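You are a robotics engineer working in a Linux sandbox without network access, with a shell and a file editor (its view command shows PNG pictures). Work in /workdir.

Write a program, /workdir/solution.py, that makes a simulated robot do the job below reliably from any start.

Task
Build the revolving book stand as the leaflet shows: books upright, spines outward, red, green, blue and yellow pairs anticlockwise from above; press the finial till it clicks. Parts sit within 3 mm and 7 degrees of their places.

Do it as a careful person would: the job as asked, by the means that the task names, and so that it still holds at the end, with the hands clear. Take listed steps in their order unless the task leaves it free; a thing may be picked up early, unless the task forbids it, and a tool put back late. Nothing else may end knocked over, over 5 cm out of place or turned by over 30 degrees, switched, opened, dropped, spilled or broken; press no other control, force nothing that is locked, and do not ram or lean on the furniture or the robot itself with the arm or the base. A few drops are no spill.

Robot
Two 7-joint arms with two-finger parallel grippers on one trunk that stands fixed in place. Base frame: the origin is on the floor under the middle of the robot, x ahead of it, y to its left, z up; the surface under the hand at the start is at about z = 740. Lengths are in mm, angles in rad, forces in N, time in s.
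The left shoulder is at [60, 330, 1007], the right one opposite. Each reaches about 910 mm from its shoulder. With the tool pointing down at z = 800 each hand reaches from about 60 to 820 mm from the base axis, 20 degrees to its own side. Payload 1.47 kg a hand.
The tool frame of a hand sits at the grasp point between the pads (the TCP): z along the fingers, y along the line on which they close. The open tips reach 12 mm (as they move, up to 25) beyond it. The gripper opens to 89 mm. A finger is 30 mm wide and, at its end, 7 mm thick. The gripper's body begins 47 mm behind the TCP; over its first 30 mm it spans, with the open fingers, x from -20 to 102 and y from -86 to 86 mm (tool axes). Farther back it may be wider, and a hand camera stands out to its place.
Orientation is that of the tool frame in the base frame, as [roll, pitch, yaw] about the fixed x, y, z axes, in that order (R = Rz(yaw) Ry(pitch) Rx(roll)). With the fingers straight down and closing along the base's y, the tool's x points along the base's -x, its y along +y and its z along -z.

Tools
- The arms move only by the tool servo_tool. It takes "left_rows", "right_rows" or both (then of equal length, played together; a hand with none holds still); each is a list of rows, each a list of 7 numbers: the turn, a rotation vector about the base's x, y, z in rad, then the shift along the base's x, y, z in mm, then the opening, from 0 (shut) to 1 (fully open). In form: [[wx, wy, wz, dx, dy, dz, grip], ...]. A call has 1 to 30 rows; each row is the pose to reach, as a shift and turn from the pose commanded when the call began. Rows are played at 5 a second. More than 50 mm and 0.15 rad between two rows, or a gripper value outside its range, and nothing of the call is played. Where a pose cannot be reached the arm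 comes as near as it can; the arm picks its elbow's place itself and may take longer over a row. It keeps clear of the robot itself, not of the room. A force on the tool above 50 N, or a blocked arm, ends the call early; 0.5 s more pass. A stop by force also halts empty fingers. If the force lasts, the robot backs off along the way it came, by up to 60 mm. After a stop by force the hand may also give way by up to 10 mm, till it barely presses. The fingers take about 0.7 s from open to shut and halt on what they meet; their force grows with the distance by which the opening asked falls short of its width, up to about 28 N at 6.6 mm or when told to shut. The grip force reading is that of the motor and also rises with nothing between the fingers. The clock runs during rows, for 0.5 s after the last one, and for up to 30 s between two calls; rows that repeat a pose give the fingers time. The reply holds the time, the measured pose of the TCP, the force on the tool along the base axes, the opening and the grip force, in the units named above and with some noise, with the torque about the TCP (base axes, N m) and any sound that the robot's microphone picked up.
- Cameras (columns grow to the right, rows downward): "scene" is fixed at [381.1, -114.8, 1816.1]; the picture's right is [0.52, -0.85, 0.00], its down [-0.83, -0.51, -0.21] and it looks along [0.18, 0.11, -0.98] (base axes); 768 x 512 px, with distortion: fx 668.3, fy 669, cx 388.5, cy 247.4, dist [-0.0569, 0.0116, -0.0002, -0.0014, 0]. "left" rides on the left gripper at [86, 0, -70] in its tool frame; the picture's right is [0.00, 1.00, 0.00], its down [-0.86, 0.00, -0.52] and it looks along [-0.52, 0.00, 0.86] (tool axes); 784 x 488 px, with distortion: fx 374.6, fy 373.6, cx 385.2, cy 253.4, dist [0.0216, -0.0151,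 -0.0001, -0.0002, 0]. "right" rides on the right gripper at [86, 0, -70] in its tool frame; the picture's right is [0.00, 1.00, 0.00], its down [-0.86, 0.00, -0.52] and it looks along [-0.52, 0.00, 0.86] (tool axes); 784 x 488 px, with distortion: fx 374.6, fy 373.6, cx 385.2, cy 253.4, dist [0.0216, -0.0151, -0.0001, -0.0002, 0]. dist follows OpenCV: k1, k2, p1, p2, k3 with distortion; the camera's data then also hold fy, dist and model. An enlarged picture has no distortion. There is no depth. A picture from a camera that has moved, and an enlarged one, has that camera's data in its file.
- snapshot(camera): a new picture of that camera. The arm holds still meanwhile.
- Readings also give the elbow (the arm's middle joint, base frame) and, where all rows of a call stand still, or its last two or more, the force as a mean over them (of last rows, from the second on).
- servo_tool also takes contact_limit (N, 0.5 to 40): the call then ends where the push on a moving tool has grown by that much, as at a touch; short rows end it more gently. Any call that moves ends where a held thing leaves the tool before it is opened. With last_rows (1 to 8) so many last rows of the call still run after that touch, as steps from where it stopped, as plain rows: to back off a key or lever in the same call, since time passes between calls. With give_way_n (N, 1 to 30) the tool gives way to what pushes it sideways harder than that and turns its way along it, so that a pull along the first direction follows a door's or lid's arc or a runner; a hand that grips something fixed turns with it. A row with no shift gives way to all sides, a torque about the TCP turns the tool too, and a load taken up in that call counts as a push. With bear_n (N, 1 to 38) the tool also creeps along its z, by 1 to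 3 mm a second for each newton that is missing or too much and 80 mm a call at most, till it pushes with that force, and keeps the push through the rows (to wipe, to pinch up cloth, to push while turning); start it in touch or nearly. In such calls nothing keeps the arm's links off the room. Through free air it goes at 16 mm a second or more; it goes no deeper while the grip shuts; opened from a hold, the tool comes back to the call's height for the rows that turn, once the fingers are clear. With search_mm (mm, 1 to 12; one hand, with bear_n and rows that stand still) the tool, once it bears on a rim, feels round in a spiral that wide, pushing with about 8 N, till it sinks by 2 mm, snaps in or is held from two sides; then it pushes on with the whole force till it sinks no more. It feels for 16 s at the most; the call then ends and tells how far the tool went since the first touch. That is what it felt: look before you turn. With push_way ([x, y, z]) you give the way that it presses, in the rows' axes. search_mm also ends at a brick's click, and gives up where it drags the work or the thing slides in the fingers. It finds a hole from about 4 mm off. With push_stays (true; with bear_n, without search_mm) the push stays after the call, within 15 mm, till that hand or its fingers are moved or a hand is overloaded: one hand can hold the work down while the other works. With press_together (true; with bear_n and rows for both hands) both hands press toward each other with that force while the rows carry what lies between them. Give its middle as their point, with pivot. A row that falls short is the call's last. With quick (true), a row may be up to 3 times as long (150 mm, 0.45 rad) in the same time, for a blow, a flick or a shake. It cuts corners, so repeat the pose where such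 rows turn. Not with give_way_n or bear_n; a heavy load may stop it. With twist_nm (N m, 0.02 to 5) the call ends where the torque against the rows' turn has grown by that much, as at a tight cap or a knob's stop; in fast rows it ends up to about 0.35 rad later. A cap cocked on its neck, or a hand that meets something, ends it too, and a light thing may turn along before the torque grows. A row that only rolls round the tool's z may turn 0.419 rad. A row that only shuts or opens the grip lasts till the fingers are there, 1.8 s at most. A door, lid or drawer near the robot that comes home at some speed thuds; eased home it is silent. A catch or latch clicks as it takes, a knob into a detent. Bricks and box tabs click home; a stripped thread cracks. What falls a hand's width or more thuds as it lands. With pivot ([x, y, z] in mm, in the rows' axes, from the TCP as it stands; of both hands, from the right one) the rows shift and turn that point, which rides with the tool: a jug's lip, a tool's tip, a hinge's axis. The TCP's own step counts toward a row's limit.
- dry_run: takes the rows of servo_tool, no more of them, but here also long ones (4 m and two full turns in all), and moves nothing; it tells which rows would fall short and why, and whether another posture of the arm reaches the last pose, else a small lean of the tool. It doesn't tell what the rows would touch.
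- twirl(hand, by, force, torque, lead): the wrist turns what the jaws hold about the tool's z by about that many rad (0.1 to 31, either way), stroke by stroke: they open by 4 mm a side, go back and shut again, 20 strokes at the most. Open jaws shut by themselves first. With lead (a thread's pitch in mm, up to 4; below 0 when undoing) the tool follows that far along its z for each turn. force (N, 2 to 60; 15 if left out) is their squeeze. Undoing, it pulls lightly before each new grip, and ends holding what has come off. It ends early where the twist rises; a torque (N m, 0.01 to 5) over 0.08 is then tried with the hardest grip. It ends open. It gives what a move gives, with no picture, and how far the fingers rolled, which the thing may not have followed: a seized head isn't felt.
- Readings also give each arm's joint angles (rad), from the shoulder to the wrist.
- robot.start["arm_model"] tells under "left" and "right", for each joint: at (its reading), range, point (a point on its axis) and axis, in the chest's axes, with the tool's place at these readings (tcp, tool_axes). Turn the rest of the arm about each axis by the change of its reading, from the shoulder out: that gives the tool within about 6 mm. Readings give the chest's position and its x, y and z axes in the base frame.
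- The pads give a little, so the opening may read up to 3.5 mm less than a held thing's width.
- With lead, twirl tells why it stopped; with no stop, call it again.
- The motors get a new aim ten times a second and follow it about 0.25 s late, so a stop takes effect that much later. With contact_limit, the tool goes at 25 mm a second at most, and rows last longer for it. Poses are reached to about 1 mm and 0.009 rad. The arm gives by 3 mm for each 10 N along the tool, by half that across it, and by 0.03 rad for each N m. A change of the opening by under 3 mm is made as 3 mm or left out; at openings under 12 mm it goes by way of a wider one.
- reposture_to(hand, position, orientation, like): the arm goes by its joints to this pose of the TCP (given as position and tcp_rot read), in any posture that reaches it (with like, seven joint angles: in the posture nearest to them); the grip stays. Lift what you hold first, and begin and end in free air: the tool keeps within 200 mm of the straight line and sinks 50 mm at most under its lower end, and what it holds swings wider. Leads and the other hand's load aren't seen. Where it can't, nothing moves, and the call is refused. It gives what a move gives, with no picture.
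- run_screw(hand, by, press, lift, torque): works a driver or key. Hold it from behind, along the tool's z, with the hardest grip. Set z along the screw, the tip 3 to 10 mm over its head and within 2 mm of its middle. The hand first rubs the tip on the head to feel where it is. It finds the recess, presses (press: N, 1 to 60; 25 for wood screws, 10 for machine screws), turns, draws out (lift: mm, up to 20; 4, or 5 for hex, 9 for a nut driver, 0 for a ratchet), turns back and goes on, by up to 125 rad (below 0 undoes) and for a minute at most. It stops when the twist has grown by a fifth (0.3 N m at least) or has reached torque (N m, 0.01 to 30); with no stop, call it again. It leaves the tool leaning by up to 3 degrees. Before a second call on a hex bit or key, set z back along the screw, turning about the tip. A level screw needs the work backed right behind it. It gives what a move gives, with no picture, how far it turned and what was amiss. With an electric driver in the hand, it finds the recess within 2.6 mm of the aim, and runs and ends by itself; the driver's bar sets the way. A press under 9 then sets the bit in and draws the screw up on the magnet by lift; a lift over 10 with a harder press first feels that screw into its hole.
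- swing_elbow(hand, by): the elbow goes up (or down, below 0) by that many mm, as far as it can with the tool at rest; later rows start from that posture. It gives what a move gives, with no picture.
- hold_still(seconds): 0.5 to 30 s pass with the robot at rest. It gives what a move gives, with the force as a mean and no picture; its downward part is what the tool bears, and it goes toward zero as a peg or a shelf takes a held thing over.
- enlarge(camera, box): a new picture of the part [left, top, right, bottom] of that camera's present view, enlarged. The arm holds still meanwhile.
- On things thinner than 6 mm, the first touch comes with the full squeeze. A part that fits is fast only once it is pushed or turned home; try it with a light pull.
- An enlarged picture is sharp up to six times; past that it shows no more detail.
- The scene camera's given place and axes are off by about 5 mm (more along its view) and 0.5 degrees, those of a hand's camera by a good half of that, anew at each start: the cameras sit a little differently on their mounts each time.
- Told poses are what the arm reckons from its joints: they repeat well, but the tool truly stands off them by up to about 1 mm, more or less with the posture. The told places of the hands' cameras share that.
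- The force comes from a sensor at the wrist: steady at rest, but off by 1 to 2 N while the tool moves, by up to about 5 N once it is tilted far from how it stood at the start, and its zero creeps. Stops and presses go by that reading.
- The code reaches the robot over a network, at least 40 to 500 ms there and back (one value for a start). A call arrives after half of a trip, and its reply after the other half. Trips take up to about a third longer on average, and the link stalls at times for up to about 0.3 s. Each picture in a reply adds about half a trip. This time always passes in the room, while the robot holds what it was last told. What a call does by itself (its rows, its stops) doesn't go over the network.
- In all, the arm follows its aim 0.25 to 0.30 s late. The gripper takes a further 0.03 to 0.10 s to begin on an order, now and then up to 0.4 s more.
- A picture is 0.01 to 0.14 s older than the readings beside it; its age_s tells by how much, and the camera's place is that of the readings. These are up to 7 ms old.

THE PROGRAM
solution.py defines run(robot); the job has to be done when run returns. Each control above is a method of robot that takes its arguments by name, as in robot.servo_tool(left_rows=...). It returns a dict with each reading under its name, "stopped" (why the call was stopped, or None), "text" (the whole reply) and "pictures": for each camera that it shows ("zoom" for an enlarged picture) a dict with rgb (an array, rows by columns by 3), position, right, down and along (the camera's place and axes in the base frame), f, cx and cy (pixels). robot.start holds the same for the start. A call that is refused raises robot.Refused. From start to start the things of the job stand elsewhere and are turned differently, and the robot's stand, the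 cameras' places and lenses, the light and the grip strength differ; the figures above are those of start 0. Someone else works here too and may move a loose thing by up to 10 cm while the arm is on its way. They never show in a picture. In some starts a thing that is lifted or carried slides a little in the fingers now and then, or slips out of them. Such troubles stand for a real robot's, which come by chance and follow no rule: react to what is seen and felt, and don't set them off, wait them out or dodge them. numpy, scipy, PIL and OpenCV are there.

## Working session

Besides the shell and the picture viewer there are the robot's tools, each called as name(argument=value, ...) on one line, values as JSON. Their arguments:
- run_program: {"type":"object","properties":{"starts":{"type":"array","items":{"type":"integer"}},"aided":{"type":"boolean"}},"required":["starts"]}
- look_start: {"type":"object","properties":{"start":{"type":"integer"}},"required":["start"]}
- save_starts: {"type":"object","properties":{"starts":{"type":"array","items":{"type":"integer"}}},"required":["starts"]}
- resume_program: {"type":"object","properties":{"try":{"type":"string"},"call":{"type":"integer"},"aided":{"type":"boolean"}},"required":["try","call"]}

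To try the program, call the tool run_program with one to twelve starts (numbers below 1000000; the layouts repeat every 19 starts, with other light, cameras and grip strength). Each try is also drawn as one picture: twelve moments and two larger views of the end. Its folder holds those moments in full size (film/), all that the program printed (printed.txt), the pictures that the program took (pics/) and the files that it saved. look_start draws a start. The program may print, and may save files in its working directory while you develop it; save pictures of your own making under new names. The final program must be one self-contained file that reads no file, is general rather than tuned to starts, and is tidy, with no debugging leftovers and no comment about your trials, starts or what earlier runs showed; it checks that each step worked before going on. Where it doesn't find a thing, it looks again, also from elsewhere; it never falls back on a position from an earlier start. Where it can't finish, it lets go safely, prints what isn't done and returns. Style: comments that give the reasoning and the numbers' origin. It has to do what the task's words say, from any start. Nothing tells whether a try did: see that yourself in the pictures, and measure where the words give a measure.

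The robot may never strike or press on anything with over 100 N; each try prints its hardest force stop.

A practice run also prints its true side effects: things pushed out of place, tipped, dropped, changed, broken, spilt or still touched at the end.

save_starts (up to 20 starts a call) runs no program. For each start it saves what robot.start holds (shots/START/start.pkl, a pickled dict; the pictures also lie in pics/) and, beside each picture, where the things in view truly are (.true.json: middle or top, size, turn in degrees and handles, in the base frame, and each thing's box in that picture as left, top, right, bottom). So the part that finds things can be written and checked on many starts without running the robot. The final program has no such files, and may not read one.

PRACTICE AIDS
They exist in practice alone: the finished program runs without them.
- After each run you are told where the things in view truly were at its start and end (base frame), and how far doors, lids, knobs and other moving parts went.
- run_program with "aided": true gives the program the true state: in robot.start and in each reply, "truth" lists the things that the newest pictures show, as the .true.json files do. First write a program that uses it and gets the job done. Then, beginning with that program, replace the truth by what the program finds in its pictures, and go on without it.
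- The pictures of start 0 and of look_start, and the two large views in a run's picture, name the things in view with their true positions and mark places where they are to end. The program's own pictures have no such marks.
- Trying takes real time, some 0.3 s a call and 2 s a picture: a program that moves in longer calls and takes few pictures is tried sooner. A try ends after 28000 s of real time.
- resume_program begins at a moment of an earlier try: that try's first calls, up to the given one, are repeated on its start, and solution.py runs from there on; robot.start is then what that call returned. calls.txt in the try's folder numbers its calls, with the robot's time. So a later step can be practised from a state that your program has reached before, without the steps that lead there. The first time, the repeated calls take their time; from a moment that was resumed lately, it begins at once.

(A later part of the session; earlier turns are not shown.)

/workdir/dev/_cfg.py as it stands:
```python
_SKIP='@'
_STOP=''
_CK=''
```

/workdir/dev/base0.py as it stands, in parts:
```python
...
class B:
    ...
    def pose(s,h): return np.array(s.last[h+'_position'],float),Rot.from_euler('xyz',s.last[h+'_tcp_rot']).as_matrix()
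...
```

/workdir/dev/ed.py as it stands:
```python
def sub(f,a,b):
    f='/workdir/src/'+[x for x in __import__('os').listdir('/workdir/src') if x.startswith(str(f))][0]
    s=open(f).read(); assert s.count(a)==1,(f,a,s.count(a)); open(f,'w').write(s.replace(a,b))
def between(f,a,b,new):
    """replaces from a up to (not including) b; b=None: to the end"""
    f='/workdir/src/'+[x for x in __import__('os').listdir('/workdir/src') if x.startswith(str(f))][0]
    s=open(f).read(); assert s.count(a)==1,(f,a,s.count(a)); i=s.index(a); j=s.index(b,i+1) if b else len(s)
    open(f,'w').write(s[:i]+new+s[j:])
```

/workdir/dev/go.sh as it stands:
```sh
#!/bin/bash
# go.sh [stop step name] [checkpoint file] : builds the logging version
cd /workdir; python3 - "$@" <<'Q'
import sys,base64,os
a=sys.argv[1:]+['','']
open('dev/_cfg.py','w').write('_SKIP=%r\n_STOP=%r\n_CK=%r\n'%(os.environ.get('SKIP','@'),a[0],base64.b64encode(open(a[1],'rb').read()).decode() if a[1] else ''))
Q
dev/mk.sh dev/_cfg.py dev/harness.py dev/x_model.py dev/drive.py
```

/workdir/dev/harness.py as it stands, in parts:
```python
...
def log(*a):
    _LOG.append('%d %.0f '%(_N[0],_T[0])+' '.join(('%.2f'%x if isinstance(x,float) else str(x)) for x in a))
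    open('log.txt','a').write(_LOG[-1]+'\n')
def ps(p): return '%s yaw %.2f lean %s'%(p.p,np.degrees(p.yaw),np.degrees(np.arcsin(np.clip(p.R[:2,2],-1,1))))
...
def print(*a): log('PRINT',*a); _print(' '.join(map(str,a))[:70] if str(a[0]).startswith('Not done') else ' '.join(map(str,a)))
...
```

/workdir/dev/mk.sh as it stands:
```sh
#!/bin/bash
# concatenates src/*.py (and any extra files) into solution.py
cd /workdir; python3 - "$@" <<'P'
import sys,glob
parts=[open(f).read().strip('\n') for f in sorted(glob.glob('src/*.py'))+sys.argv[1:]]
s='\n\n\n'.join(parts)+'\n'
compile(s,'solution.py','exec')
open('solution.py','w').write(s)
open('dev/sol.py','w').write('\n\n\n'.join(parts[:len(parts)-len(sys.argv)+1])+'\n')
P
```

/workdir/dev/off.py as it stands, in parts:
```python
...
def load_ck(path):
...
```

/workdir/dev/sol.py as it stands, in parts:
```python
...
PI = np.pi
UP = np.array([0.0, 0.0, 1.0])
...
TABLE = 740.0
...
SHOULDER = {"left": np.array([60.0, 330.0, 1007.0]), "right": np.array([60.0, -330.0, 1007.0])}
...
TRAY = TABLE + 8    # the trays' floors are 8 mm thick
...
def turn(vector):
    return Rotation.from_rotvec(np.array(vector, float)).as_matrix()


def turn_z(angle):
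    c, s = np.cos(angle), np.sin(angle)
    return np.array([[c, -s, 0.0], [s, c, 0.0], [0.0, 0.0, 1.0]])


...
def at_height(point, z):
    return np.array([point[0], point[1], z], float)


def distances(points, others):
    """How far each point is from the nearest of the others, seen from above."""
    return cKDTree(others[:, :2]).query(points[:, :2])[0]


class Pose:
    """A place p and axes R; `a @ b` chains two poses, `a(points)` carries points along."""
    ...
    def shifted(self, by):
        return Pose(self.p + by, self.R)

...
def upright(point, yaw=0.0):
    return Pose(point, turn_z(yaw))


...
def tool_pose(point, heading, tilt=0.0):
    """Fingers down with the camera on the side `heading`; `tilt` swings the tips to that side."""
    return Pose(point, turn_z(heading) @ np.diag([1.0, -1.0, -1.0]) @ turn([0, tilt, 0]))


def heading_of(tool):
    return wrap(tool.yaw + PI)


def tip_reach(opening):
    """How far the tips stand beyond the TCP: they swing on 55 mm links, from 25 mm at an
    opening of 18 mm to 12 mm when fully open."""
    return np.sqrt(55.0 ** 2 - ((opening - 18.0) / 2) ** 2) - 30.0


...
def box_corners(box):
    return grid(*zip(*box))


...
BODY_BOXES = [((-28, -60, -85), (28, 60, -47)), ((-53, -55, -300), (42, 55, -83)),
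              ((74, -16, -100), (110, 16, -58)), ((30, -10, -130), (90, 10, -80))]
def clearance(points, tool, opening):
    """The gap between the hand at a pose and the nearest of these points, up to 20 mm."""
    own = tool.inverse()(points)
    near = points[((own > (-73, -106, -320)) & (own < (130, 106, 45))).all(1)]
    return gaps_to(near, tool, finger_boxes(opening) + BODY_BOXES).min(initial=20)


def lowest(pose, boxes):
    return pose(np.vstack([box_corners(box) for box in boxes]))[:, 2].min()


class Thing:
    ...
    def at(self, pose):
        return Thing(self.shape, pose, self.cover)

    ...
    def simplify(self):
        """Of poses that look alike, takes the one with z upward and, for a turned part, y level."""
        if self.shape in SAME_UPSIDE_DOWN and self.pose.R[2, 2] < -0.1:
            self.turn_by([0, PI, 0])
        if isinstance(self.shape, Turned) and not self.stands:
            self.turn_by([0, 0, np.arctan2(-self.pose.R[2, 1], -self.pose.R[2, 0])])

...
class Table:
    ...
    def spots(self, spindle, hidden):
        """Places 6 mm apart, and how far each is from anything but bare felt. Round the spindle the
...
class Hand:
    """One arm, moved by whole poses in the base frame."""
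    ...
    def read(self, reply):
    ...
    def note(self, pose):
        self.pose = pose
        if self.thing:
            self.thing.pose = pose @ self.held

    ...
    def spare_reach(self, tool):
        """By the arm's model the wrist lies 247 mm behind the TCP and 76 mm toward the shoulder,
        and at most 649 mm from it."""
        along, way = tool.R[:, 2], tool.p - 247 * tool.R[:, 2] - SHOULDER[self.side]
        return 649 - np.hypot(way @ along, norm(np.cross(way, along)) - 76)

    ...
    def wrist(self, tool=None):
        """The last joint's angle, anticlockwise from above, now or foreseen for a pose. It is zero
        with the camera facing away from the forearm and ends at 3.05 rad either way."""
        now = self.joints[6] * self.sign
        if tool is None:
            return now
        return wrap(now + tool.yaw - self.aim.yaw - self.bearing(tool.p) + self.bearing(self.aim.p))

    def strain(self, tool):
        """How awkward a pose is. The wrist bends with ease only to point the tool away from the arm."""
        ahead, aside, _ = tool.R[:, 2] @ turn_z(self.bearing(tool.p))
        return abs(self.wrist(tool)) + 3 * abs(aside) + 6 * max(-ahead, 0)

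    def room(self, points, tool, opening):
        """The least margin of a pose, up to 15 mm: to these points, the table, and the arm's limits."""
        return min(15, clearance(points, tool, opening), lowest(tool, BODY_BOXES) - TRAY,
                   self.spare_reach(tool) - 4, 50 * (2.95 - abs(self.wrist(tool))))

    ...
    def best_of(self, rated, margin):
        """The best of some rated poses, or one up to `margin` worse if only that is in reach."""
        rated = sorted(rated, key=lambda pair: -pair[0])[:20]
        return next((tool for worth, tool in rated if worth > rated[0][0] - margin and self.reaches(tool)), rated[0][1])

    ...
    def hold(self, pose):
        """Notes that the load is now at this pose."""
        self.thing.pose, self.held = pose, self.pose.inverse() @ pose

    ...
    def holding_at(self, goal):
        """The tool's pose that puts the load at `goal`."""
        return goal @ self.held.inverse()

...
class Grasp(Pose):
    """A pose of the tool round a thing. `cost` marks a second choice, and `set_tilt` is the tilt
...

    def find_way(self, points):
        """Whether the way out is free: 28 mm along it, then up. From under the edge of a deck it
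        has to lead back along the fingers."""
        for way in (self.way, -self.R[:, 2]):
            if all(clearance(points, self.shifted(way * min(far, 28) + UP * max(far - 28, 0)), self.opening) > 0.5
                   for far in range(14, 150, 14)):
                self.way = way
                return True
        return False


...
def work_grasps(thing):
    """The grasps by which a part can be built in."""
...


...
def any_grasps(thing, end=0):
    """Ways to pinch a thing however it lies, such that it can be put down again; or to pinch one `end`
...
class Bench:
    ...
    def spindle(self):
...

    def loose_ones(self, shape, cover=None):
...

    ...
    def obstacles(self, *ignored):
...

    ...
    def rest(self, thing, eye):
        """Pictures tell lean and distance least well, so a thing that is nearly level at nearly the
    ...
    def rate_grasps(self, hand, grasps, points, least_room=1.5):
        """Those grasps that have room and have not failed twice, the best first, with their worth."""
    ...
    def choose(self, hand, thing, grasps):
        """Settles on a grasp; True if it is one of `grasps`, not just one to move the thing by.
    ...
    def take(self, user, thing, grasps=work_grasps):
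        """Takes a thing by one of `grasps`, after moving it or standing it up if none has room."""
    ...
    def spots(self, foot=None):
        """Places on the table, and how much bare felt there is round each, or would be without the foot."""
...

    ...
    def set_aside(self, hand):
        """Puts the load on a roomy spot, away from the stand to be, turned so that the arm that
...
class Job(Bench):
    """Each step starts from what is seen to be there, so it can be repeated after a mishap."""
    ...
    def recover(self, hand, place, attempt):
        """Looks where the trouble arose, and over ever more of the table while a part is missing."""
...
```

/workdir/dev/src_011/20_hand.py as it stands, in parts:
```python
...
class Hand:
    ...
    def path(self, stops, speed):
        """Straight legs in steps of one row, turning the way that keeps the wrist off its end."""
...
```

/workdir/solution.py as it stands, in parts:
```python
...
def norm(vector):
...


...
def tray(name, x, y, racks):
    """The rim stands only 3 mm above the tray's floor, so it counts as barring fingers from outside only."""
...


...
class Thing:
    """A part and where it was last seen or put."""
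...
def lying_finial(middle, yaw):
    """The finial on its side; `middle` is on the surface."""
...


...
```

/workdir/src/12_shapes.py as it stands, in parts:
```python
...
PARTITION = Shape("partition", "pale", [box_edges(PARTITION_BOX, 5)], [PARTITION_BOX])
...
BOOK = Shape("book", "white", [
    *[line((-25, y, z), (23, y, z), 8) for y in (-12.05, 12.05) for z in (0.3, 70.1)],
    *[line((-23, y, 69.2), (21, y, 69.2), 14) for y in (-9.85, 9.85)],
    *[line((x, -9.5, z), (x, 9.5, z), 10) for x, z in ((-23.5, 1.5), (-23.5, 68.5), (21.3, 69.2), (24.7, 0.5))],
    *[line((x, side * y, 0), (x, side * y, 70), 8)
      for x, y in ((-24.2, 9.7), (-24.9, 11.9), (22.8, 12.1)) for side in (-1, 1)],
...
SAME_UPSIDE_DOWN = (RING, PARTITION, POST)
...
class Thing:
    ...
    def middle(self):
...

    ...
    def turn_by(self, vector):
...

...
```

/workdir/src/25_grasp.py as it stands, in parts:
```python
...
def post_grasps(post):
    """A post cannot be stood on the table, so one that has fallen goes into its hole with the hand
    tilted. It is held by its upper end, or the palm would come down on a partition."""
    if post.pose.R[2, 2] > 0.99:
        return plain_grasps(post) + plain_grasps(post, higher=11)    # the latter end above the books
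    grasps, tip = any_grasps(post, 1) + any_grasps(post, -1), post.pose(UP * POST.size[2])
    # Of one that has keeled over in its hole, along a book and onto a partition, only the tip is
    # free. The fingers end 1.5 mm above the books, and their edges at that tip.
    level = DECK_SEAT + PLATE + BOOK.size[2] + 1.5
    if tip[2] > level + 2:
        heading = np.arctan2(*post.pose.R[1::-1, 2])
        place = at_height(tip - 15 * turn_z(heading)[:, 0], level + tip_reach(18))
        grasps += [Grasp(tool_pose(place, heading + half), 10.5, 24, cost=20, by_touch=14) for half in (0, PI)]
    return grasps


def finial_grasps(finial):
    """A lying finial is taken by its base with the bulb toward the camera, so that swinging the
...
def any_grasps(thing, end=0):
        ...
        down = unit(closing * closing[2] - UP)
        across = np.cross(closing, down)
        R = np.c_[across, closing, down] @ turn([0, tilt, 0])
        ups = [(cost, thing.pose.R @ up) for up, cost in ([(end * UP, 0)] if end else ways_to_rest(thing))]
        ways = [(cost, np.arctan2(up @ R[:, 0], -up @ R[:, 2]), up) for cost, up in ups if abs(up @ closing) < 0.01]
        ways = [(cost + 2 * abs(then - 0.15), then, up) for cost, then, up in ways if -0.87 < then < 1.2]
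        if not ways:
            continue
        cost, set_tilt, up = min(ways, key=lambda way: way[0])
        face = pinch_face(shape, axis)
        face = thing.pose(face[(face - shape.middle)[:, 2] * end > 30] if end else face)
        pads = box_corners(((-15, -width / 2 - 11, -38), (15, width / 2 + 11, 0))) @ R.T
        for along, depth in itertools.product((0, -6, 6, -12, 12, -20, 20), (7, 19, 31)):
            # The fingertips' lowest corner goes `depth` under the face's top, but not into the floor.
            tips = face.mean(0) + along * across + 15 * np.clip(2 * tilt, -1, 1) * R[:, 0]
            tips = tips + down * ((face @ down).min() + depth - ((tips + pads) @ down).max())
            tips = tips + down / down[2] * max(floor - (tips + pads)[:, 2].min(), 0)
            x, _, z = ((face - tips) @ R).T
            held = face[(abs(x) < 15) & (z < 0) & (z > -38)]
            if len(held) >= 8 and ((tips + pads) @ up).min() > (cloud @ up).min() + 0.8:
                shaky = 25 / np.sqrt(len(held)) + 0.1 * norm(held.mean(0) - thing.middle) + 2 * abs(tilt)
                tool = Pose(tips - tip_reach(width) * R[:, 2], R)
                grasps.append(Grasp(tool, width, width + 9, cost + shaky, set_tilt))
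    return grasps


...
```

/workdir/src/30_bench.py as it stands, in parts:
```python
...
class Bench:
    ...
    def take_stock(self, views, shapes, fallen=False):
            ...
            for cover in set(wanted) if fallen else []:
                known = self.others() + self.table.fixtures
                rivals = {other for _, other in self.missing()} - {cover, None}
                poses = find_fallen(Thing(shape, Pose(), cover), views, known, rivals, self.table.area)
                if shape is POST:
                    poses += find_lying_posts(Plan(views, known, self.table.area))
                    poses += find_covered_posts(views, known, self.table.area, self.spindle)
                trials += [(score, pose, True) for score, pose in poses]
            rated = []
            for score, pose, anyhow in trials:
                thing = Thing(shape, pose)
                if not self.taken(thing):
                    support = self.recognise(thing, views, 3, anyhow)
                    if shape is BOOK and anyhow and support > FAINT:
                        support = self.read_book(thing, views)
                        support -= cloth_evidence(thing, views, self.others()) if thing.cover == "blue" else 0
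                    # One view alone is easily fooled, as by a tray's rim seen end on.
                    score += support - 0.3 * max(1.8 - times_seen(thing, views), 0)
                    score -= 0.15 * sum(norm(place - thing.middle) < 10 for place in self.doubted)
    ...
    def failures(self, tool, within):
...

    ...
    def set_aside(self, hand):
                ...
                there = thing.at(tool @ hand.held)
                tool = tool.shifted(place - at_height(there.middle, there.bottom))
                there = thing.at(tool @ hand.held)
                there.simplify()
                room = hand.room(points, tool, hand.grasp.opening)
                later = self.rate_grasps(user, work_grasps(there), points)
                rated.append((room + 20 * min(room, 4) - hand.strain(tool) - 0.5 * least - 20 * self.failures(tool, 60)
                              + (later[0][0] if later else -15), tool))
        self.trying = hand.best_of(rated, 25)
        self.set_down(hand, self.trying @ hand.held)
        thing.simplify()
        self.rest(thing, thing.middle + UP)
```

```bash
cd /workdir && python3 - <<'P'
import glob,cv2,numpy as np,re
d='runs/067_start237'
fs=sorted(glob.glob(d+'/pics/*.png'),key=lambda f:int(re.findall(r'(\d+)_',f.split('/')[-1])[0]))
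ims=[]
for f in sorted(glob.glob(d+'/film/*'))[7:11]:
    ims.append(cv2.resize(cv2.imread(f),(660,412)))
cv2.imwrite('dev/a.png',np.vstack([np.hstack(ims[i:i+2]) for i in range(0,4,2)]))
P
```

```text
(no output)
```

View /workdir/dev/a.png

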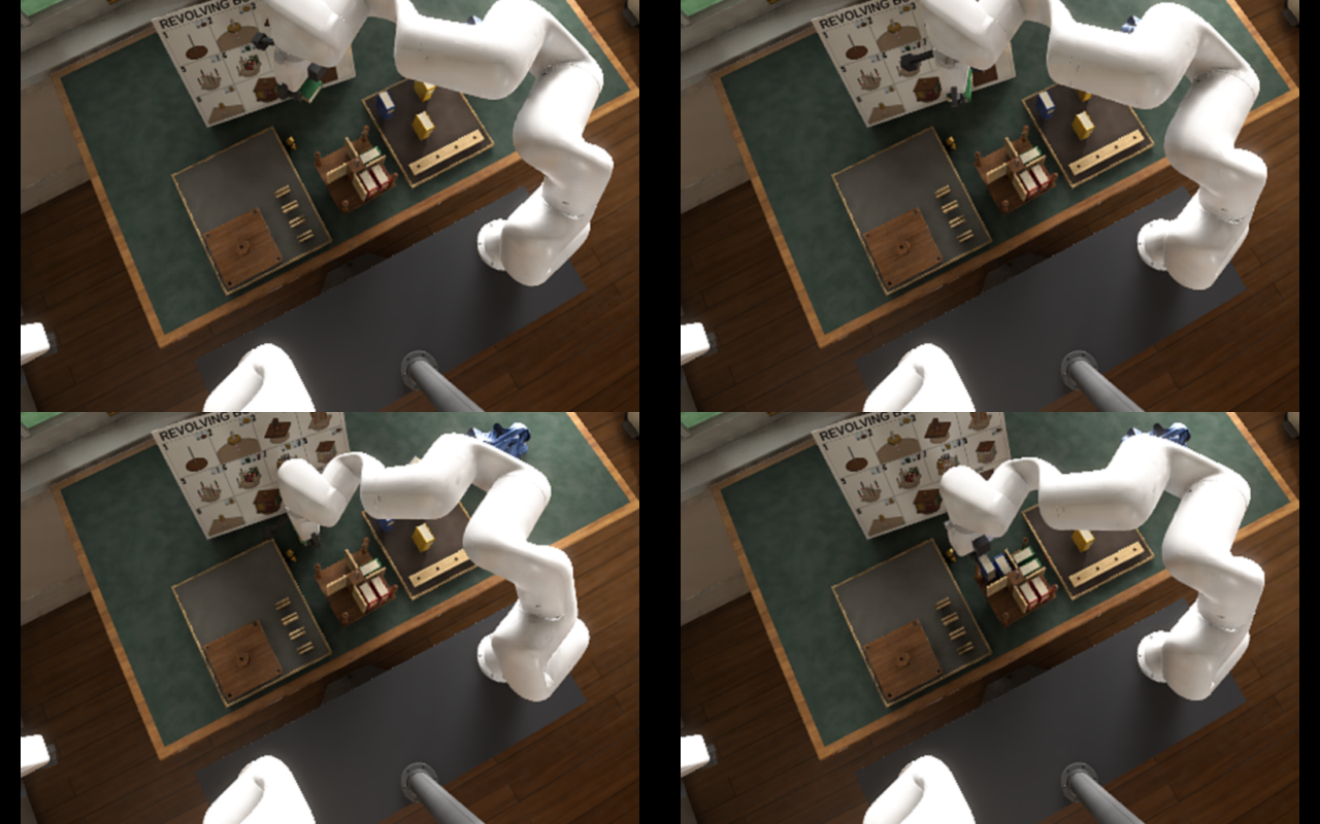

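```bash
cd /workdir && grep -n "class Thing" -A62 src/12_shapes.py | head -90; cat > dev/regrasp.py <<'P'
"""regrasp.py [seed] : offline count of handlings that a fallen book/partition needs till it is ready"""
from off import *
import re,collections
rng=np.random.default_rng(int(sys.argv[1]) if len(sys.argv)>1 else 0)
Hand.stuck=False; Bench.site=None
def moveto(h,tool):
    w=h.wrist(tool); h.joints[6]=w*h.sign; h.aim=tool; h.note(tool)
Hand.reaches=lambda s,t:True
Hand.travel=lambda s,t,**k:moveto(s,t)
Hand.look=lambda s,p=None:None
Bench.read_book=lambda *a:1
Bench.hemmed_in=lambda *a:False
Bench.use=lambda s,h:setattr(s,'working',h)
def sight(s,h,t,grasps):
    s.choose(h,t,grasps)
    if s.trying: moveto(h,tool_pose(s.trying.p,heading_of(s.trying)))
Bench.sight=sight
LOG=[]
def pick(s,h,t):
    g=s.trying; moveto(h,g)
    if t.shape in SAME_UPSIDE_DOWN and t.pose.R[:,2]@g.R[:,2]>0: t.turn_by([0,PI,0])
    h.thing,h.grasp,s.trying=t,g,None; h.hold(t.pose); t.home=t.pose; LOG.append((t.middle[:2].round().tolist(),round(g.cost),round(g.set_tilt,1)))
Bench.pick=pick
ROOM=[]
def set_down(s,h,goal,level=0):
    tool=h.holding_at(goal); ROOM.append(h.room(s.obstacles(h.thing),tool,h.grasp.opening)); moveto(h,tool); h.thing=None
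Bench.set_down=set_down
res=collections.defaultdict(list); t0=time.time()
for d in sorted(glob.glob('/workdir/runs/065_*')+glob.glob('/workdir/runs/061_start21[4-9]')):
    steps=dict((m[1].strip(),m[0]) for m in re.findall(r'(\d+) \d+ STEP (.*)',open(d+'/log.txt').read()))
    for step,shape,side in (('green book 1',BOOK,'right'),('red book 2',BOOK,'right'),('partition 2',PARTITION,'left')):
        if step not in steps: continue
        job=load_ck('%s/ck_%s.pkl'%(d,steps[step])); h=getattr(job,side); job.working=h; job.tried=[]
        t=job.loose_ones(shape)[0]
        places,bare=job.spots(); ok=places[(bare>50)&(distances(places,job.spindle[None])>130)&(distances(places,SHOULDER[side][None])<620)]
        if not len(ok): continue
        p=ok[rng.integers(len(ok))]
        t.pose=Pose([0,0,0],turn_z(rng.uniform(0,6.28))@turn([[PI/2,0,0],[-PI/2,0,0],[0,PI/2,0]][rng.integers(3 if shape is BOOK else 2)]))
        t.pose=t.pose.shifted(p-at_height(t.middle,t.bottom))
        LOG.clear()
        try: job.take(h,t); n=len(LOG)-1
        except Trouble as e: n=9; print(d[-3:],step,e,LOG)
        res[shape.name].append(n)
for k,v in res.items(): print(k,sorted(collections.Counter(v).items()))
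print('least rooms',np.sort(ROOM)[:6],'time',time.time()-t0,'set-downs',len(ROOM))
P
timeout 550 python3 dev/regrasp.py 0
```

```text
199:class Thing:
200-    """A part and where it was last seen or put."""
201-
202-    def __init__(self, shape, pose, cover=None):
203-        self.shape, self.pose, self.cover = shape, pose, cover
204-        self.home = None    # where it was last taken from
205-        self.seat = None    # its pose on the lower deck, once it is there
206-
207-    def at(self, pose):
208-        return Thing(self.shape, pose, self.cover)
209-
210-    @property
211-    def colours(self):
212-        return [self.shape.colour, self.cover] if self.cover else [self.shape.colour]
213-
214-    @property
215-    def cloud(self):
216-        return self.pose(self.shape.cloud)
217-
218-    @property
219-    def middle(self):
220-        return self.pose(self.shape.middle)
221-
222-    @property
223-    def bottom(self):
224-        return self.cloud[:, 2].min()
225-
226-    @property
227-    def top(self):
228-        return self.cloud[:, 2].max()
229-
230-    @property
231-    def stands(self):
232-        return self.pose.R[2, 2] > 0.85
233-
234-    @property
235-    def slant(self):
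236-        """The turn, in its own axes, that would lay it flat on its lowest face."""
237-        up = self.pose.R[2]
238-        return np.cross(np.sign(up) * (abs(up) == abs(up).max()), up)
239-
240-    def turn_by(self, vector):
241-        self.pose = nudged(self.pose, np.r_[0, 0, 0, vector], self.shape.middle)
242-
243-    def simplify(self):
244-        """Of poses that look alike, takes the one with z upward and, for a turned part, y level."""
245-        if self.shape in SAME_UPSIDE_DOWN and self.pose.R[2, 2] < -0.1:
246-            self.turn_by([0, PI, 0])
247-        if isinstance(self.shape, Turned) and not self.stands:
248-            self.turn_by([0, 0, np.arctan2(-self.pose.R[2, 1], -self.pose.R[2, 0])])
249-
250-    def __str__(self):
251-        return f"{self.cover} {self.shape.name}" if self.cover else self.shape.name
226 green book 1 the green book cannot be got ready [([628.0, -88.0], 16, np.float64(0.0)), ([676.0, -412.0], 16, np.float64(0.0)), ([676.0, -412.0], 16, np.float64(0.0)), ([676.0, -412.0], 16, np.float64(0.0)), ([676.0, -412.0], 16, np.float64(0.0))]
partition [(1, 18)]
book [(1, 32), (2, 1), (9, 1)]
least rooms [-15.51  -9.51  -9.51  -9.51  -9.51  -9.51] time 67.57195520401001 set-downs 57
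```

```bash
cd /workdir && python3 - <<'P'
import re
s=open('dev/regrasp.py').read()
s=s.replace("ROOM.append(h.room(s.obstacles(h.thing),tool,h.grasp.opening));","ROOM.append(h.room(s.obstacles(h.thing),tool,h.grasp.opening))\n    if ROOM[-1]<1: print('  tight',d[-3:],h.thing,tool.p,round(ROOM[-1],1),'clear',round(clearance(s.obstacles(h.thing),tool,h.grasp.opening),1),'body',round(lowest(tool,BODY_BOXES)-TRAY,1),'reach',round(h.spare_reach(tool)),'wrist',round(h.wrist(tool),2))\n   ")
s=s.replace("(('green book 1',BOOK,'right'),('red book 2',BOOK,'right'),('partition 2',PARTITION,'left'))","(('green book 1',BOOK,'right'),('green book 2',BOOK,'right'),('green book 2',BOOK,'right'),('blue book 2',BOOK,'right'),('red book 1',BOOK,'right'),('red book 2',BOOK,'right'),('partition 2',PARTITION,'left'))")
open('dev/regrasp.py','w').write(s)
P
(timeout 550 python3 dev/regrasp.py 0 > /tmp/r0.txt &  timeout 550 python3 dev/regrasp.py 1 > /tmp/r1.txt; wait); cat /tmp/r0.txt /tmp/r1.txt | sed 's/np.float64//g' | cut -c1-220
```

```text
  tight 215 blue book [ 440.16 -632.01  779.44] -9.5 clear 20.0 body -9.5 reach 371 wrist -3.07
  tight 215 blue book [ 494.16 -668.01  779.44] -9.5 clear 20.0 body -9.5 reach 311 wrist -2.92
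  tight 216 green book [ 448.16 -580.77  775.01] -13.9 clear 0.0 body -13.9 reach 390 wrist -3.05
  tight 217 green book [ 528.11 -553.52  773.44] -15.5 clear 20.0 body -15.5 reach 185 wrist -1.48
  tight 217 green book [ 406.77 -638.55  781.01] -7.9 clear 4.6 body -7.9 reach 389 wrist 2.92
  tight 217 green book [ 512.01 -668.16  779.44] -9.5 clear 20.0 body -9.5 reach 290 wrist 2.69
  tight 217 partition [621.36 419.89 788.61] -0.3 clear 20.0 body -0.3 reach 191 wrist 1.95
  tight 218 blue book [ 380.55 -526.77  781.01] -7.9 clear 3.4 body -7.9 reach 466 wrist -3.1
  tight 219 green book [ 464.16 -524.01  779.44] -9.5 clear 0.0 body -9.5 reach 405 wrist 2.86
  tight 219 green book [ 650.16 -455.99  779.44] -9.5 clear 20.0 body -9.5 reach 226 wrist -2.26
  tight 219 blue book [ 644.01 -461.84  779.44] -9.5 clear 20.0 body -9.5 reach 150 wrist -1.78
219 red book 1 the red book cannot be got ready [([646.0, -298.0], 16, (-0.0)), ([682.0, -424.0], 16, (-0.0)), ([682.0, -424.0], 16, (0.0)), ([682.0, -424.0], 16, (0.0)), ([682.0, -424.0], 16, (0.0))]
  tight 221 yellow book [ 410.55 -568.77  781.01] -7.9 clear 20.0 body -7.9 reach 427 wrist -3.07
222 blue book 2 the blue book cannot be got ready [([622.0, -94.0], 17, (0.0)), ([670.0, -178.0], 16, (-0.0)), ([670.0, -178.0], 16, (-0.0)), ([670.0, -178.0], 16, (-0.0)), ([670.0, -178.0], 16, (-0.0))]
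  tight 222 green book [ 464.16 -584.01  779.44] -9.5 clear 20.0 body -9.5 reach 379 wrist 3.04
  tight 223 green book [ 425.99 -608.16  779.44] -9.5 clear 0.0 body -9.5 reach 249 wrist 1.61
  tight 223 green book [ 446.16 -560.01  779.44] -9.5 clear 0.0 body -9.5 reach 404 wrist -2.98
  tight 223 red book [ 500.16 -590.01  779.44] -9.5 clear 8.5 body -9.5 reach 348 wrist 1.35
  tight 224 green book [ 470.55 -675.23  781.01] -7.9 clear 20.0 body -7.9 reach 217 wrist -1.75
  tight 224 green book [ 386.55 -675.23  781.01] -7.9 clear 20.0 body -7.9 reach 254 wrist -1.63
  tight 225 yellow book [ 410.16 -596.01  779.44] -9.5 clear 20.0 body -9.5 reach 412 wrist -2.94
  tight 225 green book [ 446.55 -544.77  781.01] -7.9 clear 20.0 body -7.9 reach 411 wrist 3.04
  tight 226 blue book [ 476.16 -692.01  779.44] -9.5 clear 20.0 body -9.5 reach 309 wrist -2.81
226 green book 2 the blue book cannot be got ready [([628.0, -100.0], 16, (0.0)), ([676.0, -412.0], 16, (-0.0)), ([676.0, -412.0], 16, (-0.0)), ([676.0, -412.0], 16, (-0.0)), ([676.0, -412.0], 16, (-0.0))]
  tight 226 green book [ 350.16 -614.01  773.44] -15.5 clear 6.5 body -15.5 reach 439 wrist -2.63
  tight 226 green book [ 371.99 -620.16  779.44] -9.5 clear 20.0 body -9.5 reach 297 wrist 1.61
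  tight 227 blue book [ 372.02 -676.    779.44] -9.5 clear 20.0 body -9.5 reach 344 wrist -2.15
  tight 227 blue book [ 440.55 -604.77  781.01] -7.9 clear 20.0 body -7.9 reach 386 wrist -2.84
  tight 229 green book [ 446.55 -616.77  781.01] -7.9 clear 0.0 body -7.9 reach 376 wrist 3.02
  tight 229 partition [478.   345.28 788.61] -0.3 clear 20.0 body -0.3 reach 258 wrist 1.58
  tight 230 green book [ 416.55 -568.77  781.01] -7.9 clear 20.0 body -7.9 reach 422 wrist 3.07
  tight 231 green book [ 434.16 -614.01  779.44] -9.5 clear 17.1 body -9.5 reach 385 wrist -2.91
  tight 231 red book [ 514.16 -615.23  775.01] -13.9 clear 20.0 body -13.9 reach 240 wrist -0.14
  tight 232 green book [ 364.77 -674.55  781.01] -7.9 clear 0.0 body -7.9 reach 395 wrist -3.04
  tight 232 green book [ 356.01 -644.16  773.44] -15.5 clear 0.0 body -15.5 reach 417 wrist 0.39
  tight 232 green book [ 368.01 -662.16  779.44] -9.5 clear 0.0 body -9.5 reach 400 wrist 2.68
partition [(1, 18)]
book [(1, 90), (2, 8), (3, 1), (9, 3)]
least rooms [-15.51 -15.51 -15.51 -13.94 -13.94  -9.51] time 203.70116329193115 set-downs 142
  tight 215 blue book [ 392.16 -488.01  779.44] -9.5 clear 0.0 body -9.5 reach 472 wrist 2.99
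  tight 215 blue book [ 414.48 -498.11  767.44] -21.5 clear 0.0 body -21.5 reach 446 wrist -3.09
  tight 215 blue book [ 492.02 -598.    779.44] -9.5 clear 20.0 body -9.5 reach 334 wrist -2.51
  tight 215 blue book [ 545.99 -674.16  779.44] -9.5 clear 20.0 body -9.5 reach 116 wrist 1.58
  tight 216 green book [ 292.77 -592.16  775.01] -13.9 clear 0.9 body -13.9 reach 485 wrist 3.07
  tight 216 yellow book [ 344.22 -676.    767.44] -21.5 clear 20.0 body -21.5 reach 351 wrist -2.19
  tight 216 green book [ 334.   -618.02  779.44] -9.5 clear 0.0 body -9.5 reach 417 wrist 2.42
  tight 217 green book [ 491.99 -686.16  779.44] -9.5 clear 20.0 body -9.5 reach 163 wrist 1.67
  tight 217 green book [ 458.16 -644.01  779.44] -9.5 clear 20.0 body -9.5 reach 351 wrist -2.82
  tight 217 yellow book [ 470.16 -683.99  779.44] -9.5 clear 20.0 body -9.5 reach 210 wrist -1.8
  tight 217 green book [ 534.11 -555.13  767.44] -21.5 clear 20.0 body -21.5 reach 179 wrist -1.55
  tight 218 green book [ 365.54 -634.    781.01] -7.9 clear 20.0 body -7.9 reach 384 wrist -2.62
  tight 219 blue book [ 388.77 -662.55  781.01] -7.9 clear 20.0 body -7.9 reach 387 wrist 2.98
  tight 221 blue book [ 434.55 -622.77  781.01] -7.9 clear 20.0 body -7.9 reach 381 wrist -3.01
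221 blue book 2 the yellow book cannot be got ready [([550.0, -694.0], 17, (-0.0)), ([550.0, -694.0], 17, (-0.0)), ([550.0, -694.0], 17, (-0.0)), ([550.0, -694.0], 17, (-0.0)), ([550.0, -694.0], 17, (0.0))]
  tight 222 green book [ 440.55 -574.77  769.01] -19.9 clear 20.0 body -19.9 reach 396 wrist -2.94
  tight 222 red book [ 538.87 -666.11  767.44] -21.5 clear 20.0 body -21.5 reach 274 wrist -2.75
  tight 222 green book [ 557.99 -662.16  779.44] -9.5 clear 2.1 body -9.5 reach 108 wrist 1.49
  tight 223 green book [ 458.16 -614.01  779.44] -9.5 clear 20.0 body -9.5 reach 368 wrist -3.13
  tight 223 green book [ 364.77 -614.55  781.01] -7.9 clear 20.0 body -7.9 reach 432 wrist 2.99
224 blue book 2 the yellow book cannot be got ready [([370.0, -94.0], 18, (0.4)), ([670.0, -418.0], 16, (-0.0)), ([670.0, -418.0], 16, (-0.0)), ([670.0, -418.0], 16, (-0.0)), ([670.0, -418.0], 16, (-0.0))]
  tight 224 green book [ 407.77 -568.77  781.01] -7.9 clear 0.0 body -7.9 reach 429 wrist -3.04
  tight 224 green book [ 365.99 -548.16  779.44] -9.5 clear 0.0 body -9.5 reach 318 wrist 1.58
  tight 225 green book [ 458.16 -707.99  779.44] -9.5 clear 20.0 body -9.5 reach 195 wrist -1.72
225 red book 1 the red book cannot be got ready [([466.0, -520.0], 16, (0.0)), ([454.0, -532.0], 16, (-0.0)), ([454.0, -532.0], 16, (-0.0)), ([454.0, -532.0], 16, (-0.0)), ([454.0, -532.0], 16, (-0.0))]
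226 green book 2 the blue book cannot be got ready [([622.0, -148.0], 18, (-0.0)), ([676.0, -412.0], 16, (0.0)), ([676.0, -412.0], 16, (0.0)), ([676.0, -412.0], 16, (0.0)), ([676.0, -412.0], 16, (0.0))]
226 green book 2 the blue book cannot be got ready [([640.0, -142.0], 16, (0.0)), ([676.0, -412.0], 16, (-0.0)), ([676.0, -412.0], 16, (0.0)), ([676.0, -412.0], 16, (0.0)), ([676.0, -412.0], 16, (0.0))]
  tight 226 yellow book [ 458.01 -533.84  779.44] -9.5 clear 20.0 body -9.5 reach 246 wrist -1.59
  tight 226 green book [ 428.55 -544.77  781.01] -7.9 clear 0.0 body -7.9 reach 424 wrist -2.88
  tight 226 green book [ 464.01 -638.16  779.44] -9.5 clear 20.0 body -9.5 reach 344 wrist 2.56
  tight 227 blue book [ 420.02 -616.    779.44] -9.5 clear 20.0 body -9.5 reach 369 wrist -2.33
  tight 228 yellow book [ 530.55 -580.77  781.01] -7.9 clear 20.0 body -7.9 reach 328 wrist 3.06
  tight 228 yellow book [ 444.02 -580.    779.44] -9.5 clear 20.0 body -9.5 reach 380 wrist -2.53
  tight 228 yellow book [ 526.77 -578.55  781.01] -7.9 clear 20.0 body -7.9 reach 315 wrist 2.62
  tight 228 yellow book [ 566.55 -622.77  781.01] -7.9 clear 20.0 body -7.9 reach 279 wrist 3.1
  tight 229 blue book [ 430.77 -668.55  781.01] -7.9 clear 5.1 body -7.9 reach 354 wrist 3.08
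  tight 231 red book [ 510.02 -640.    779.44] -9.5 clear 20.0 body -9.5 reach 294 wrist -2.54
  tight 232 green book [ 658.   -474.02  779.44] -9.5 clear 2.1 body -9.5 reach 123 wrist 1.53
  tight 232 yellow book [ 380.16 -656.01  779.44] -9.5 clear 20.0 body -9.5 reach 396 wrist -2.8
  tight 232 green book [ 370.77 -680.55  781.01] -7.9 clear 0.0 body -7.9 reach 387 wrist 0.42
partition [(1, 18)]
book [(1, 88), (2, 9), (9, 5)]
least rooms [-21.51 -21.51 -21.51 -21.51 -19.94 -13.94] time 208.58227562904358 set-downs 149
```

```bash
cd /workdir && grep -n "BODY_BOXES" -B6 -A6 src/12_shapes.py src/14_view.py | sed -n 1,75p | cut -c1-170; grep -h "PICK.*book" runs/0[56]*/log.txt | grep -o "w [0-9.]* room.*" | awk '{print $2,$8}' | sed 's/-0.00/0.00/' | sort | uniq -c | sort -rn | head -20
```

```text
src/12_shapes.py-178-              ((-15, gap + 20, tip - 85), (15, min(gap + 60, 86), tip - 62))]
src/12_shapes.py-179-    return finger + [((low[0], -high[1], low[2]), (high[0], -low[1], high[2])) for low, high in finger]
src/12_shapes.py-180-
src/12_shapes.py-181-
src/12_shapes.py-182-PADS = np.array([0.0, 0.0, 18.0])    # the middle of a grip
src/12_shapes.py-183-# Palm, wrist, camera and the camera's bracket.
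src/12_shapes.py:184:BODY_BOXES = [((-28, -60, -85), (28, 60, -47)), ((-53, -55, -300), (42, 55, -83)),
src/12_shapes.py-185-              ((74, -16, -100), (110, 16, -58)), ((30, -10, -130), (90, 10, -80))]
src/12_shapes.py-186-
src/12_shapes.py-187-
src/12_shapes.py-188-def clearance(points, tool, opening):
src/12_shapes.py-189-    """The gap between the hand at a pose and the nearest of these points, up to 20 mm."""
src/12_shapes.py-190-    own = tool.inverse()(points)
src/12_shapes.py-191-    near = points[((own > (-73, -106, -320)) & (own < (130, 106, 45))).all(1)]
src/12_shapes.py:192:    return gaps_to(near, tool, finger_boxes(opening) + BODY_BOXES).min(initial=20)
src/12_shapes.py-193-
src/12_shapes.py-194-
src/12_shapes.py-195-def lowest(pose, boxes):
src/12_shapes.py-196-    return pose(np.vstack([box_corners(box) for box in boxes]))[:, 2].min()
src/12_shapes.py-197-
src/12_shapes.py-198-
    505 24.00 0.00
     16 50.00 0.00
      6 50.00 1.12
      4 70.00 0.00
      4 24.00 1.12
      3 50.00 -0.82
      3 24.00 -0.82
      2 24.00 -0.52
      1 50.00 1.18
      1 50.00 0.82
      1 50.00 0.09
      1 24.00 1.02
      1 24.00 -0.66
```

```bash
cd /workdir && python3 - <<'P'
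import sys; sys.path.insert(0,'dev')
from ed import sub
sub('25','''                tool = Pose(tips - tip_reach(width) * R[:, 2], R)
                grasps.append(Grasp(tool, width, width + 9, cost + shaky, set_tilt))
''','''                tool = Pose(tips - tip_reach(width) * R[:, 2], R)
                # When the thing is put down, palm and camera have to stay above a tray beside it.
                if (tool(body) @ up).min() > (cloud @ up).min() + TRAY - TABLE + 2:
                    grasps.append(Grasp(tool, width, width + 9, cost + shaky, set_tilt))
''')
sub('25','''    floor, cloud = thing.bottom + 1.2, thing.cloud
''','''    floor, cloud, body = thing.bottom + 1.2, thing.cloud, np.vstack([box_corners(box) for box in BODY_BOXES])
''')
sub('30','''                later = self.rate_grasps(user, work_grasps(there), points)
''','''                later = self.rate_grasps(user, work_grasps(there) or any_grasps(there), points)
''')
sub('30','''(later[0][0] if later else -15), tool))''','''(later[0][0] if later else -15), tool))''')
sub('30','''        self.set_down(hand, self.trying @ hand.held)
        thing.simplify()
''','''        self.set_down(hand, self.trying @ hand.held)
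        self.tried.append(self.trying)    # should it have to be moved once more, then not to the same place
        thing.simplify()
''')
sub('30','''        builds it in can take it."""''','''        builds it in can take it, or else stand it up."""''')
P
dev/mk.sh; (timeout 570 python3 dev/regrasp.py 0 > /tmp/r0.txt &  timeout 570 python3 dev/regrasp.py 1 > /tmp/r1.txt; wait); cat /tmp/r0.txt /tmp/r1.txt | sed 's/np.float64//g' | cut -c1-220
```

```text
(no output)
```

```bash
cd /workdir && python3 - <<'P'
import sys; sys.path.insert(0,'dev')
from ed import sub
s=open('src/30_bench.py').read()
a=s.index("        rated = []\n        for _ in range(6):\n            place, least")
b=s.index("        self.trying = hand.best_of(rated, 25)")
s=s[:a]+'''        # The hand and the next grasps are worked out once, for the thing at rest on the origin.
        resting = tool_pose(np.zeros(3), 0.0, hand.grasp.set_tilt)
        there = thing.at(resting @ hand.held)
        resting = resting.shifted(-at_height(there.middle, there.bottom))
        there = thing.at(resting @ hand.held)
        there.simplify()
        grasps, rated = work_grasps(there) or sorted(any_grasps(there), key=lambda grasp: grasp.cost)[:50], []
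        for _ in range(6):
            place, least = places[lack.argmin()], lack.min()
            lack[distances(places, place[None]) < 60] = 999
            for spot in (upright(place, k * PI / 6) for k in range(12)):
                tool = spot @ resting
                room = hand.room(points, tool, hand.grasp.opening)
                later = self.rate_grasps(user, [grasp.carried(spot) for grasp in grasps], points)
                rated.append((room + 20 * min(room, 4) - hand.strain(tool) - 0.5 * least - 20 * self.failures(tool, 60)
                              + (later[0][0] if later else -15), tool))
'''+s[b:]
open('src/30_bench.py','w').write(s)
sub('25','''    def find_way(self, points):''','''    def carried(self, by):
        return Grasp(by @ self, self.width, self.opening, self.cost, self.set_tilt, self.by_touch, self.askew)

    def find_way(self, points):''')
P
dev/mk.sh; (timeout 570 python3 -u dev/regrasp.py 0 > /tmp/r0.txt &  timeout 570 python3 -u dev/regrasp.py 1 > /tmp/r1.txt; wait); cat /tmp/r0.txt /tmp/r1.txt | sed 's/np.float64//g' | cut -c1-220
```

```text
partition [(1, 18)]
book [(1, 88), (2, 14)]
least rooms [2.49 2.49 2.49 4.06 4.06 4.06] time 242.5843470096588 set-downs 134
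partition [(1, 18)]
book [(1, 85), (2, 17)]
least rooms [2.49 2.49 4.06 4.06 4.06 4.06] time 252.66127276420593 set-downs 137
```

```bash
cd /workdir && python3 - <<'P'
s=open('src/25_grasp.py').read()
s=s.replace('''        cost, set_tilt, up = min(ways, key=lambda way: way[0])
''','''        ways.sort(key=lambda way: way[0])
''')
a=s.index("            if len(held) >= 8 and")
b=s.index("    return grasps\n\n\ndef askew")
s=s[:a]+'''            tool = Pose(tips - tip_reach(width) * R[:, 2], R)
            for cost, set_tilt, up in ways if len(held) >= 8 else []:
                # When the thing is put down, the fingers have to clear the table, and palm and camera a tray.
                underside = (cloud @ up).min()
                if ((tips + pads) @ up).min() > underside + 0.8 and (tool(body) @ up).min() > underside + 10:
                    shaky = 25 / np.sqrt(len(held)) + 0.1 * norm(held.mean(0) - thing.middle) + 2 * abs(tilt)
                    grasps.append(Grasp(tool, width, width + 9, cost + shaky, set_tilt))
                    break
'''+s[b:]
open('src/25_grasp.py','w').write(s)
P
dev/mk.sh; cat dev/x_stage.py; (timeout 570 python3 -u dev/regrasp.py 2 > /tmp/r0.txt &
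cat > /tmp/cmp.py <<'P'
import sys; sys.path.insert(0,'/workdir/dev')
from off import *
import importlib.util
sp=importlib.util.spec_from_file_location('old','/workdir/runs/067_start233/solution.py'); old=importlib.util.module_from_spec(sp); sp.loader.exec_module(old)
import collections
for name,mk in dict(finial=lambda m:m.Thing(m.FINIAL,m.lying_finial(np.array([400,0,740.]),0.3)),finial_up=lambda m:m.Thing(m.FINIAL,m.upright([400,0,740])),ring_edge=lambda m:m.Thing(m.RING,m.Pose([400,0,758],m.turn([0,PI/2,0]))),ring=lambda m:m.Thing(m.RING,m.upright([400,0,740])),post=lambda m:m.Thing(m.POST,m.Pose([400,0,746],m.turn([0,PI/2,0]))),part=lambda m:m.Thing(m.PARTITION,m.Pose([400,0,742.5],m.turn([PI/2,0,0]))),book_head=lambda m:m.Thing(m.BOOK,m.Pose([400,0,810],m.turn([PI,0,0])))).items():
    for m in (old,sol):
        t=mk(m); t.simplify(); g=m.any_grasps(t); w=m.work_grasps(t)
        print(name,m.__name__,len(g),len(w),sorted(collections.Counter(round(float(x.set_tilt),1) for x in g).items()))
P
python3 /tmp/cmp.py; wait); cat /tmp/r0.txt
```

```text
_work=Job.work
def _work2(s,steps):
    _PREP(s)
    return _work(s,steps)
Job.work=_work2
def _PREP(s):
    h=s.right; site=s.spindle
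    s.slide_stand(h,np.array([545.,-145,740]))
    post=[t for t in s.loose if t.shape is POST and t.pose.p[1]<-400][0]
    s.take(h,post,lambda t:[g for g in any_grasps(t) if g.R[2,2]>-0.9])
    best=None
    for heading in np.arange(72)*PI/36:
        place=np.array([417.,-59.5,740])
        tool=tool_pose(place,heading,h.grasp.set_tilt); there=post.at(tool@h.held)
        tool=tool.shifted(place-at_height(there.middle,there.bottom)); there=post.at(tool@h.held)
        sc=abs(there.pose.R[:2,2]@np.array([np.cos(.5),np.sin(.5)]))*100+h.room(s.obstacles(post),tool,22)-0.1*h.strain(tool)
        if best is None or sc>best[0]: best=sc,tool
    log('STAGE',best[0],ps(best[1]))
    s.set_down(h,best[1]@h.held)
    s.loose.remove(post)
    s.slide_stand(h,site)
    s.look_round(h,np.array([390.,-66,900]),1)
finial old 135 1 [(-0.6, 6), (-0.5, 6), (-0.4, 6), (-0.3, 9), (-0.1, 5), (0.0, 30), (0.1, 5), (0.3, 9), (0.4, 12), (0.5, 6), (0.6, 7), (0.8, 6), (0.9, 7), (1.1, 12), (1.2, 9)]
finial sol 137 1 [(-0.6, 6), (-0.5, 6), (-0.4, 6), (-0.3, 9), (-0.1, 5), (0.0, 30), (0.1, 5), (0.3, 9), (0.4, 12), (0.5, 6), (0.6, 7), (0.8, 6), (0.9, 11), (1.1, 12), (1.2, 7)]
finial_up old 592 24 [(-0.5, 96), (0.0, 204), (0.4, 120), (0.8, 84), (1.1, 88)]
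finial_up sol 600 24 [(-0.5, 96), (0.0, 204), (0.4, 120), (0.8, 84), (1.1, 96)]
ring_edge old 0 0 []
ring_edge sol 0 0 []
ring old 420 24 [(-0.5, 72), (0.0, 204), (0.4, 36), (0.8, 36), (1.1, 72)]
ring sol 420 24 [(-0.5, 72), (0.0, 204), (0.4, 36), (0.8, 36), (1.1, 72)]
post old 129 33 [(-0.5, 12), (-0.4, 12), (0.0, 42), (0.4, 24), (0.8, 18), (1.1, 21)]
post sol 129 33 [(-0.5, 12), (-0.4, 12), (0.0, 42), (0.4, 24), (0.8, 18), (1.1, 21)]
part old 198 0 [(-0.8, 36), (-0.5, 42), (0.0, 42), (0.4, 42), (1.1, 36)]
part sol 204 0 [(-0.8, 18), (-0.5, 45), (-0.4, 3), (0.0, 42), (0.4, 42), (0.8, 18), (1.1, 36)]
book_head old 264 0 [(-0.8, 34), (-0.5, 44), (0.0, 84), (0.4, 80), (1.1, 22)]
book_head sol 400 0 [(-0.8, 6), (-0.5, 84), (-0.4, 16), (0.0, 84), (0.4, 80), (0.8, 74), (1.1, 56)]
partition [(1, 18)]
book [(1, 90), (2, 12)]
least rooms [2.49 2.49 4.06 4.06 4.06 4.06] time 235.1441376209259 set-downs 132
```

```bash
cd /workdir && cat > dev/x_stage2.py <<'P'
_work=Job.work
def _work2(s,steps):
    _PREP(s)
    return _work(s,steps)
Job.work=_work2
def _lay(s,book,up,place=None,yaw=0.0):
    global ways_to_rest
    h=s.right; keep=ways_to_rest
    ways_to_rest=lambda t:[(np.array(up,float),0)]
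    s.take(h,book,lambda t:[g for g in any_grasps(t) if abs(g.set_tilt)>0.1])
    s.set_aside(h)
    if place is not None:
        s.take(h,book,lambda t:[g for g in any_grasps(t) if abs(g.set_tilt)<0.1])
        best=None
        for heading in np.arange(36)*PI/18:
            tool=tool_pose(place,heading,h.grasp.set_tilt); there=book.at(tool@h.held)
            tool=tool.shifted(place-at_height(there.middle,there.bottom)); there=book.at(tool@h.held)
            sc=there.pose.R[:,2]@turn_z(yaw)[:,0]*30+3*min(h.room(s.obstacles(book),tool,h.grasp.opening),5)
            if best is None or sc>best[0]: best=sc,tool
        s.set_down(h,best[1]@h.held); s.rest(book,book.middle+UP)
    ways_to_rest=keep
    log('STAGE',book,ps(book.pose),book.pose.R[2])
def _PREP(s):
    s.tried=[]
    for cover,k,up,place,yaw in _LAY:
        try: _lay(s,s.loose_ones(BOOK,cover)[k],up,None if place is None else np.array(place,float),yaw)
        except Trouble as t:
            global ways_to_rest
            ways_to_rest=_WTR; print('stage',t); s.recover(s.right,s.right.pose.p,1)
_WTR=ways_to_rest
_LAY=[('green',0,[0,-1,0],[574,-237,740],0.5),('green',1,[1,0,0],None,0)]
P
dev/go.sh "blue book 1" runs/065_start229/ck_585.pkl; dev/mk.sh dev/_cfg.py dev/harness.py dev/x_model.py dev/drive.py dev/x_stage2.py
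```

```text
(no output)
```

resume_program(try="065_start229", call=585)

```text
start 229: the program ran to its end; ended at 1349 s after 434 calls; force stops 0; side effects: none; picture: runs/068_start229/film.png
truly, at the start (base frame, mm): weighted foot middle [374.0, -179.0, 818.0], turned 20.0 degrees; bearing ring middle [479.0, 15.0, 752.0], turned -72.0 degrees; lower deck middle [513.0, 170.0, 795.0], turned -86.0 degrees; top deck middle [347.0, 158.0, 759.0], turned -86.0 degrees; partition middle [311.0, 7.0, 792.0], turned -86.0 degrees; turned post middle [322.0, -337.0, 799.0], turned -89.0 degrees; miniature book middle [498.0, -389.0, 783.0], turned -86.0 degrees; miniature book middle [604.0, -557.0, 775.0], turned -155.0 degrees; partition middle [353.0, 10.0, 792.0], turned -86.0 degrees; turned post middle [323.0, -393.0, 799.0], turned -89.0 degrees; miniature book middle [370.0, -334.0, 783.0], turned 35.0 degrees; miniature book middle [285.0, -589.0, 775.0], turned -111.0 degrees; partition middle [395.0, 13.0, 792.0], turned -86.0 degrees; turned post middle [324.0, -449.0, 799.0], turned -89.0 degrees; miniature book middle [477.0, -490.0, 783.0], turned 45.0 degrees; miniature book middle [497.0, -331.0, 783.0], turned -91.0 degrees
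truly, at the end (base frame, mm): weighted foot middle [376.0, -172.0, 818.0], turned 19.0 degrees; bearing ring middle [377.0, -172.0, 762.0], turned -72.0 degrees; lower deck middle [377.0, -172.0, 814.0], turned -85.0 degrees; top deck middle [347.0, 158.0, 759.0], turned -86.0 degrees; partition middle [333.0, -162.0, 815.0], turned -176.0 degrees; turned post middle [447.0, -232.0, 822.0], turned -130.0 degrees; miniature book middle [335.0, -215.0, 816.0], turned -86.0 degrees; miniature book middle [333.0, -183.0, 816.0], turned -86.0 degrees; partition middle [387.0, -128.0, 816.0], turned 95.0 degrees; turned post middle [436.0, -102.0, 822.0], turned -62.0 degrees; miniature book middle [370.0, -334.0, 783.0], turned 35.0 degrees; miniature book middle [313.0, -662.0, 752.0], turned 53.0 degrees; partition middle [367.0, -217.0, 815.0], turned -86.0 degrees; turned post middle [307.0, -112.0, 821.0], turned 51.0 degrees; miniature book middle [477.0, -490.0, 783.0], turned 45.0 degrees; miniature book middle [497.0, -331.0, 783.0], turned -91.0 degrees
stage the right arm fell short of its aim
stage the right arm fell short of its aim
green book 1, attempt 1: the right arm fell short of its aim
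green book 1, attempt 2: the right arm fell short of its aim
green book 1, attempt 3: the right arm fell short of its aim
green book 1, attempt 4: the right arm fell short of its aim
green book 1, attempt 5: the right arm fell short of its aim
green book 1, attempt 6: the right arm fell short of its aim
green book 1, attempt 7: the right arm fell short of its aim
green book 1, attempt 8: the right arm fell short of its aim
green book 1, attempt 9: the right arm fell short of its aim
green book 1, attempt 10: the right arm fell short of its aim
green book 1, attempt 11: the right arm fell short of its aim
green book 1, attempt 12: the right arm fell short of its aim
Not done: green book 1, green book 2, blue book 1, blue book 2, yellow
clearing the right hand: the right arm fell short of its aim
```

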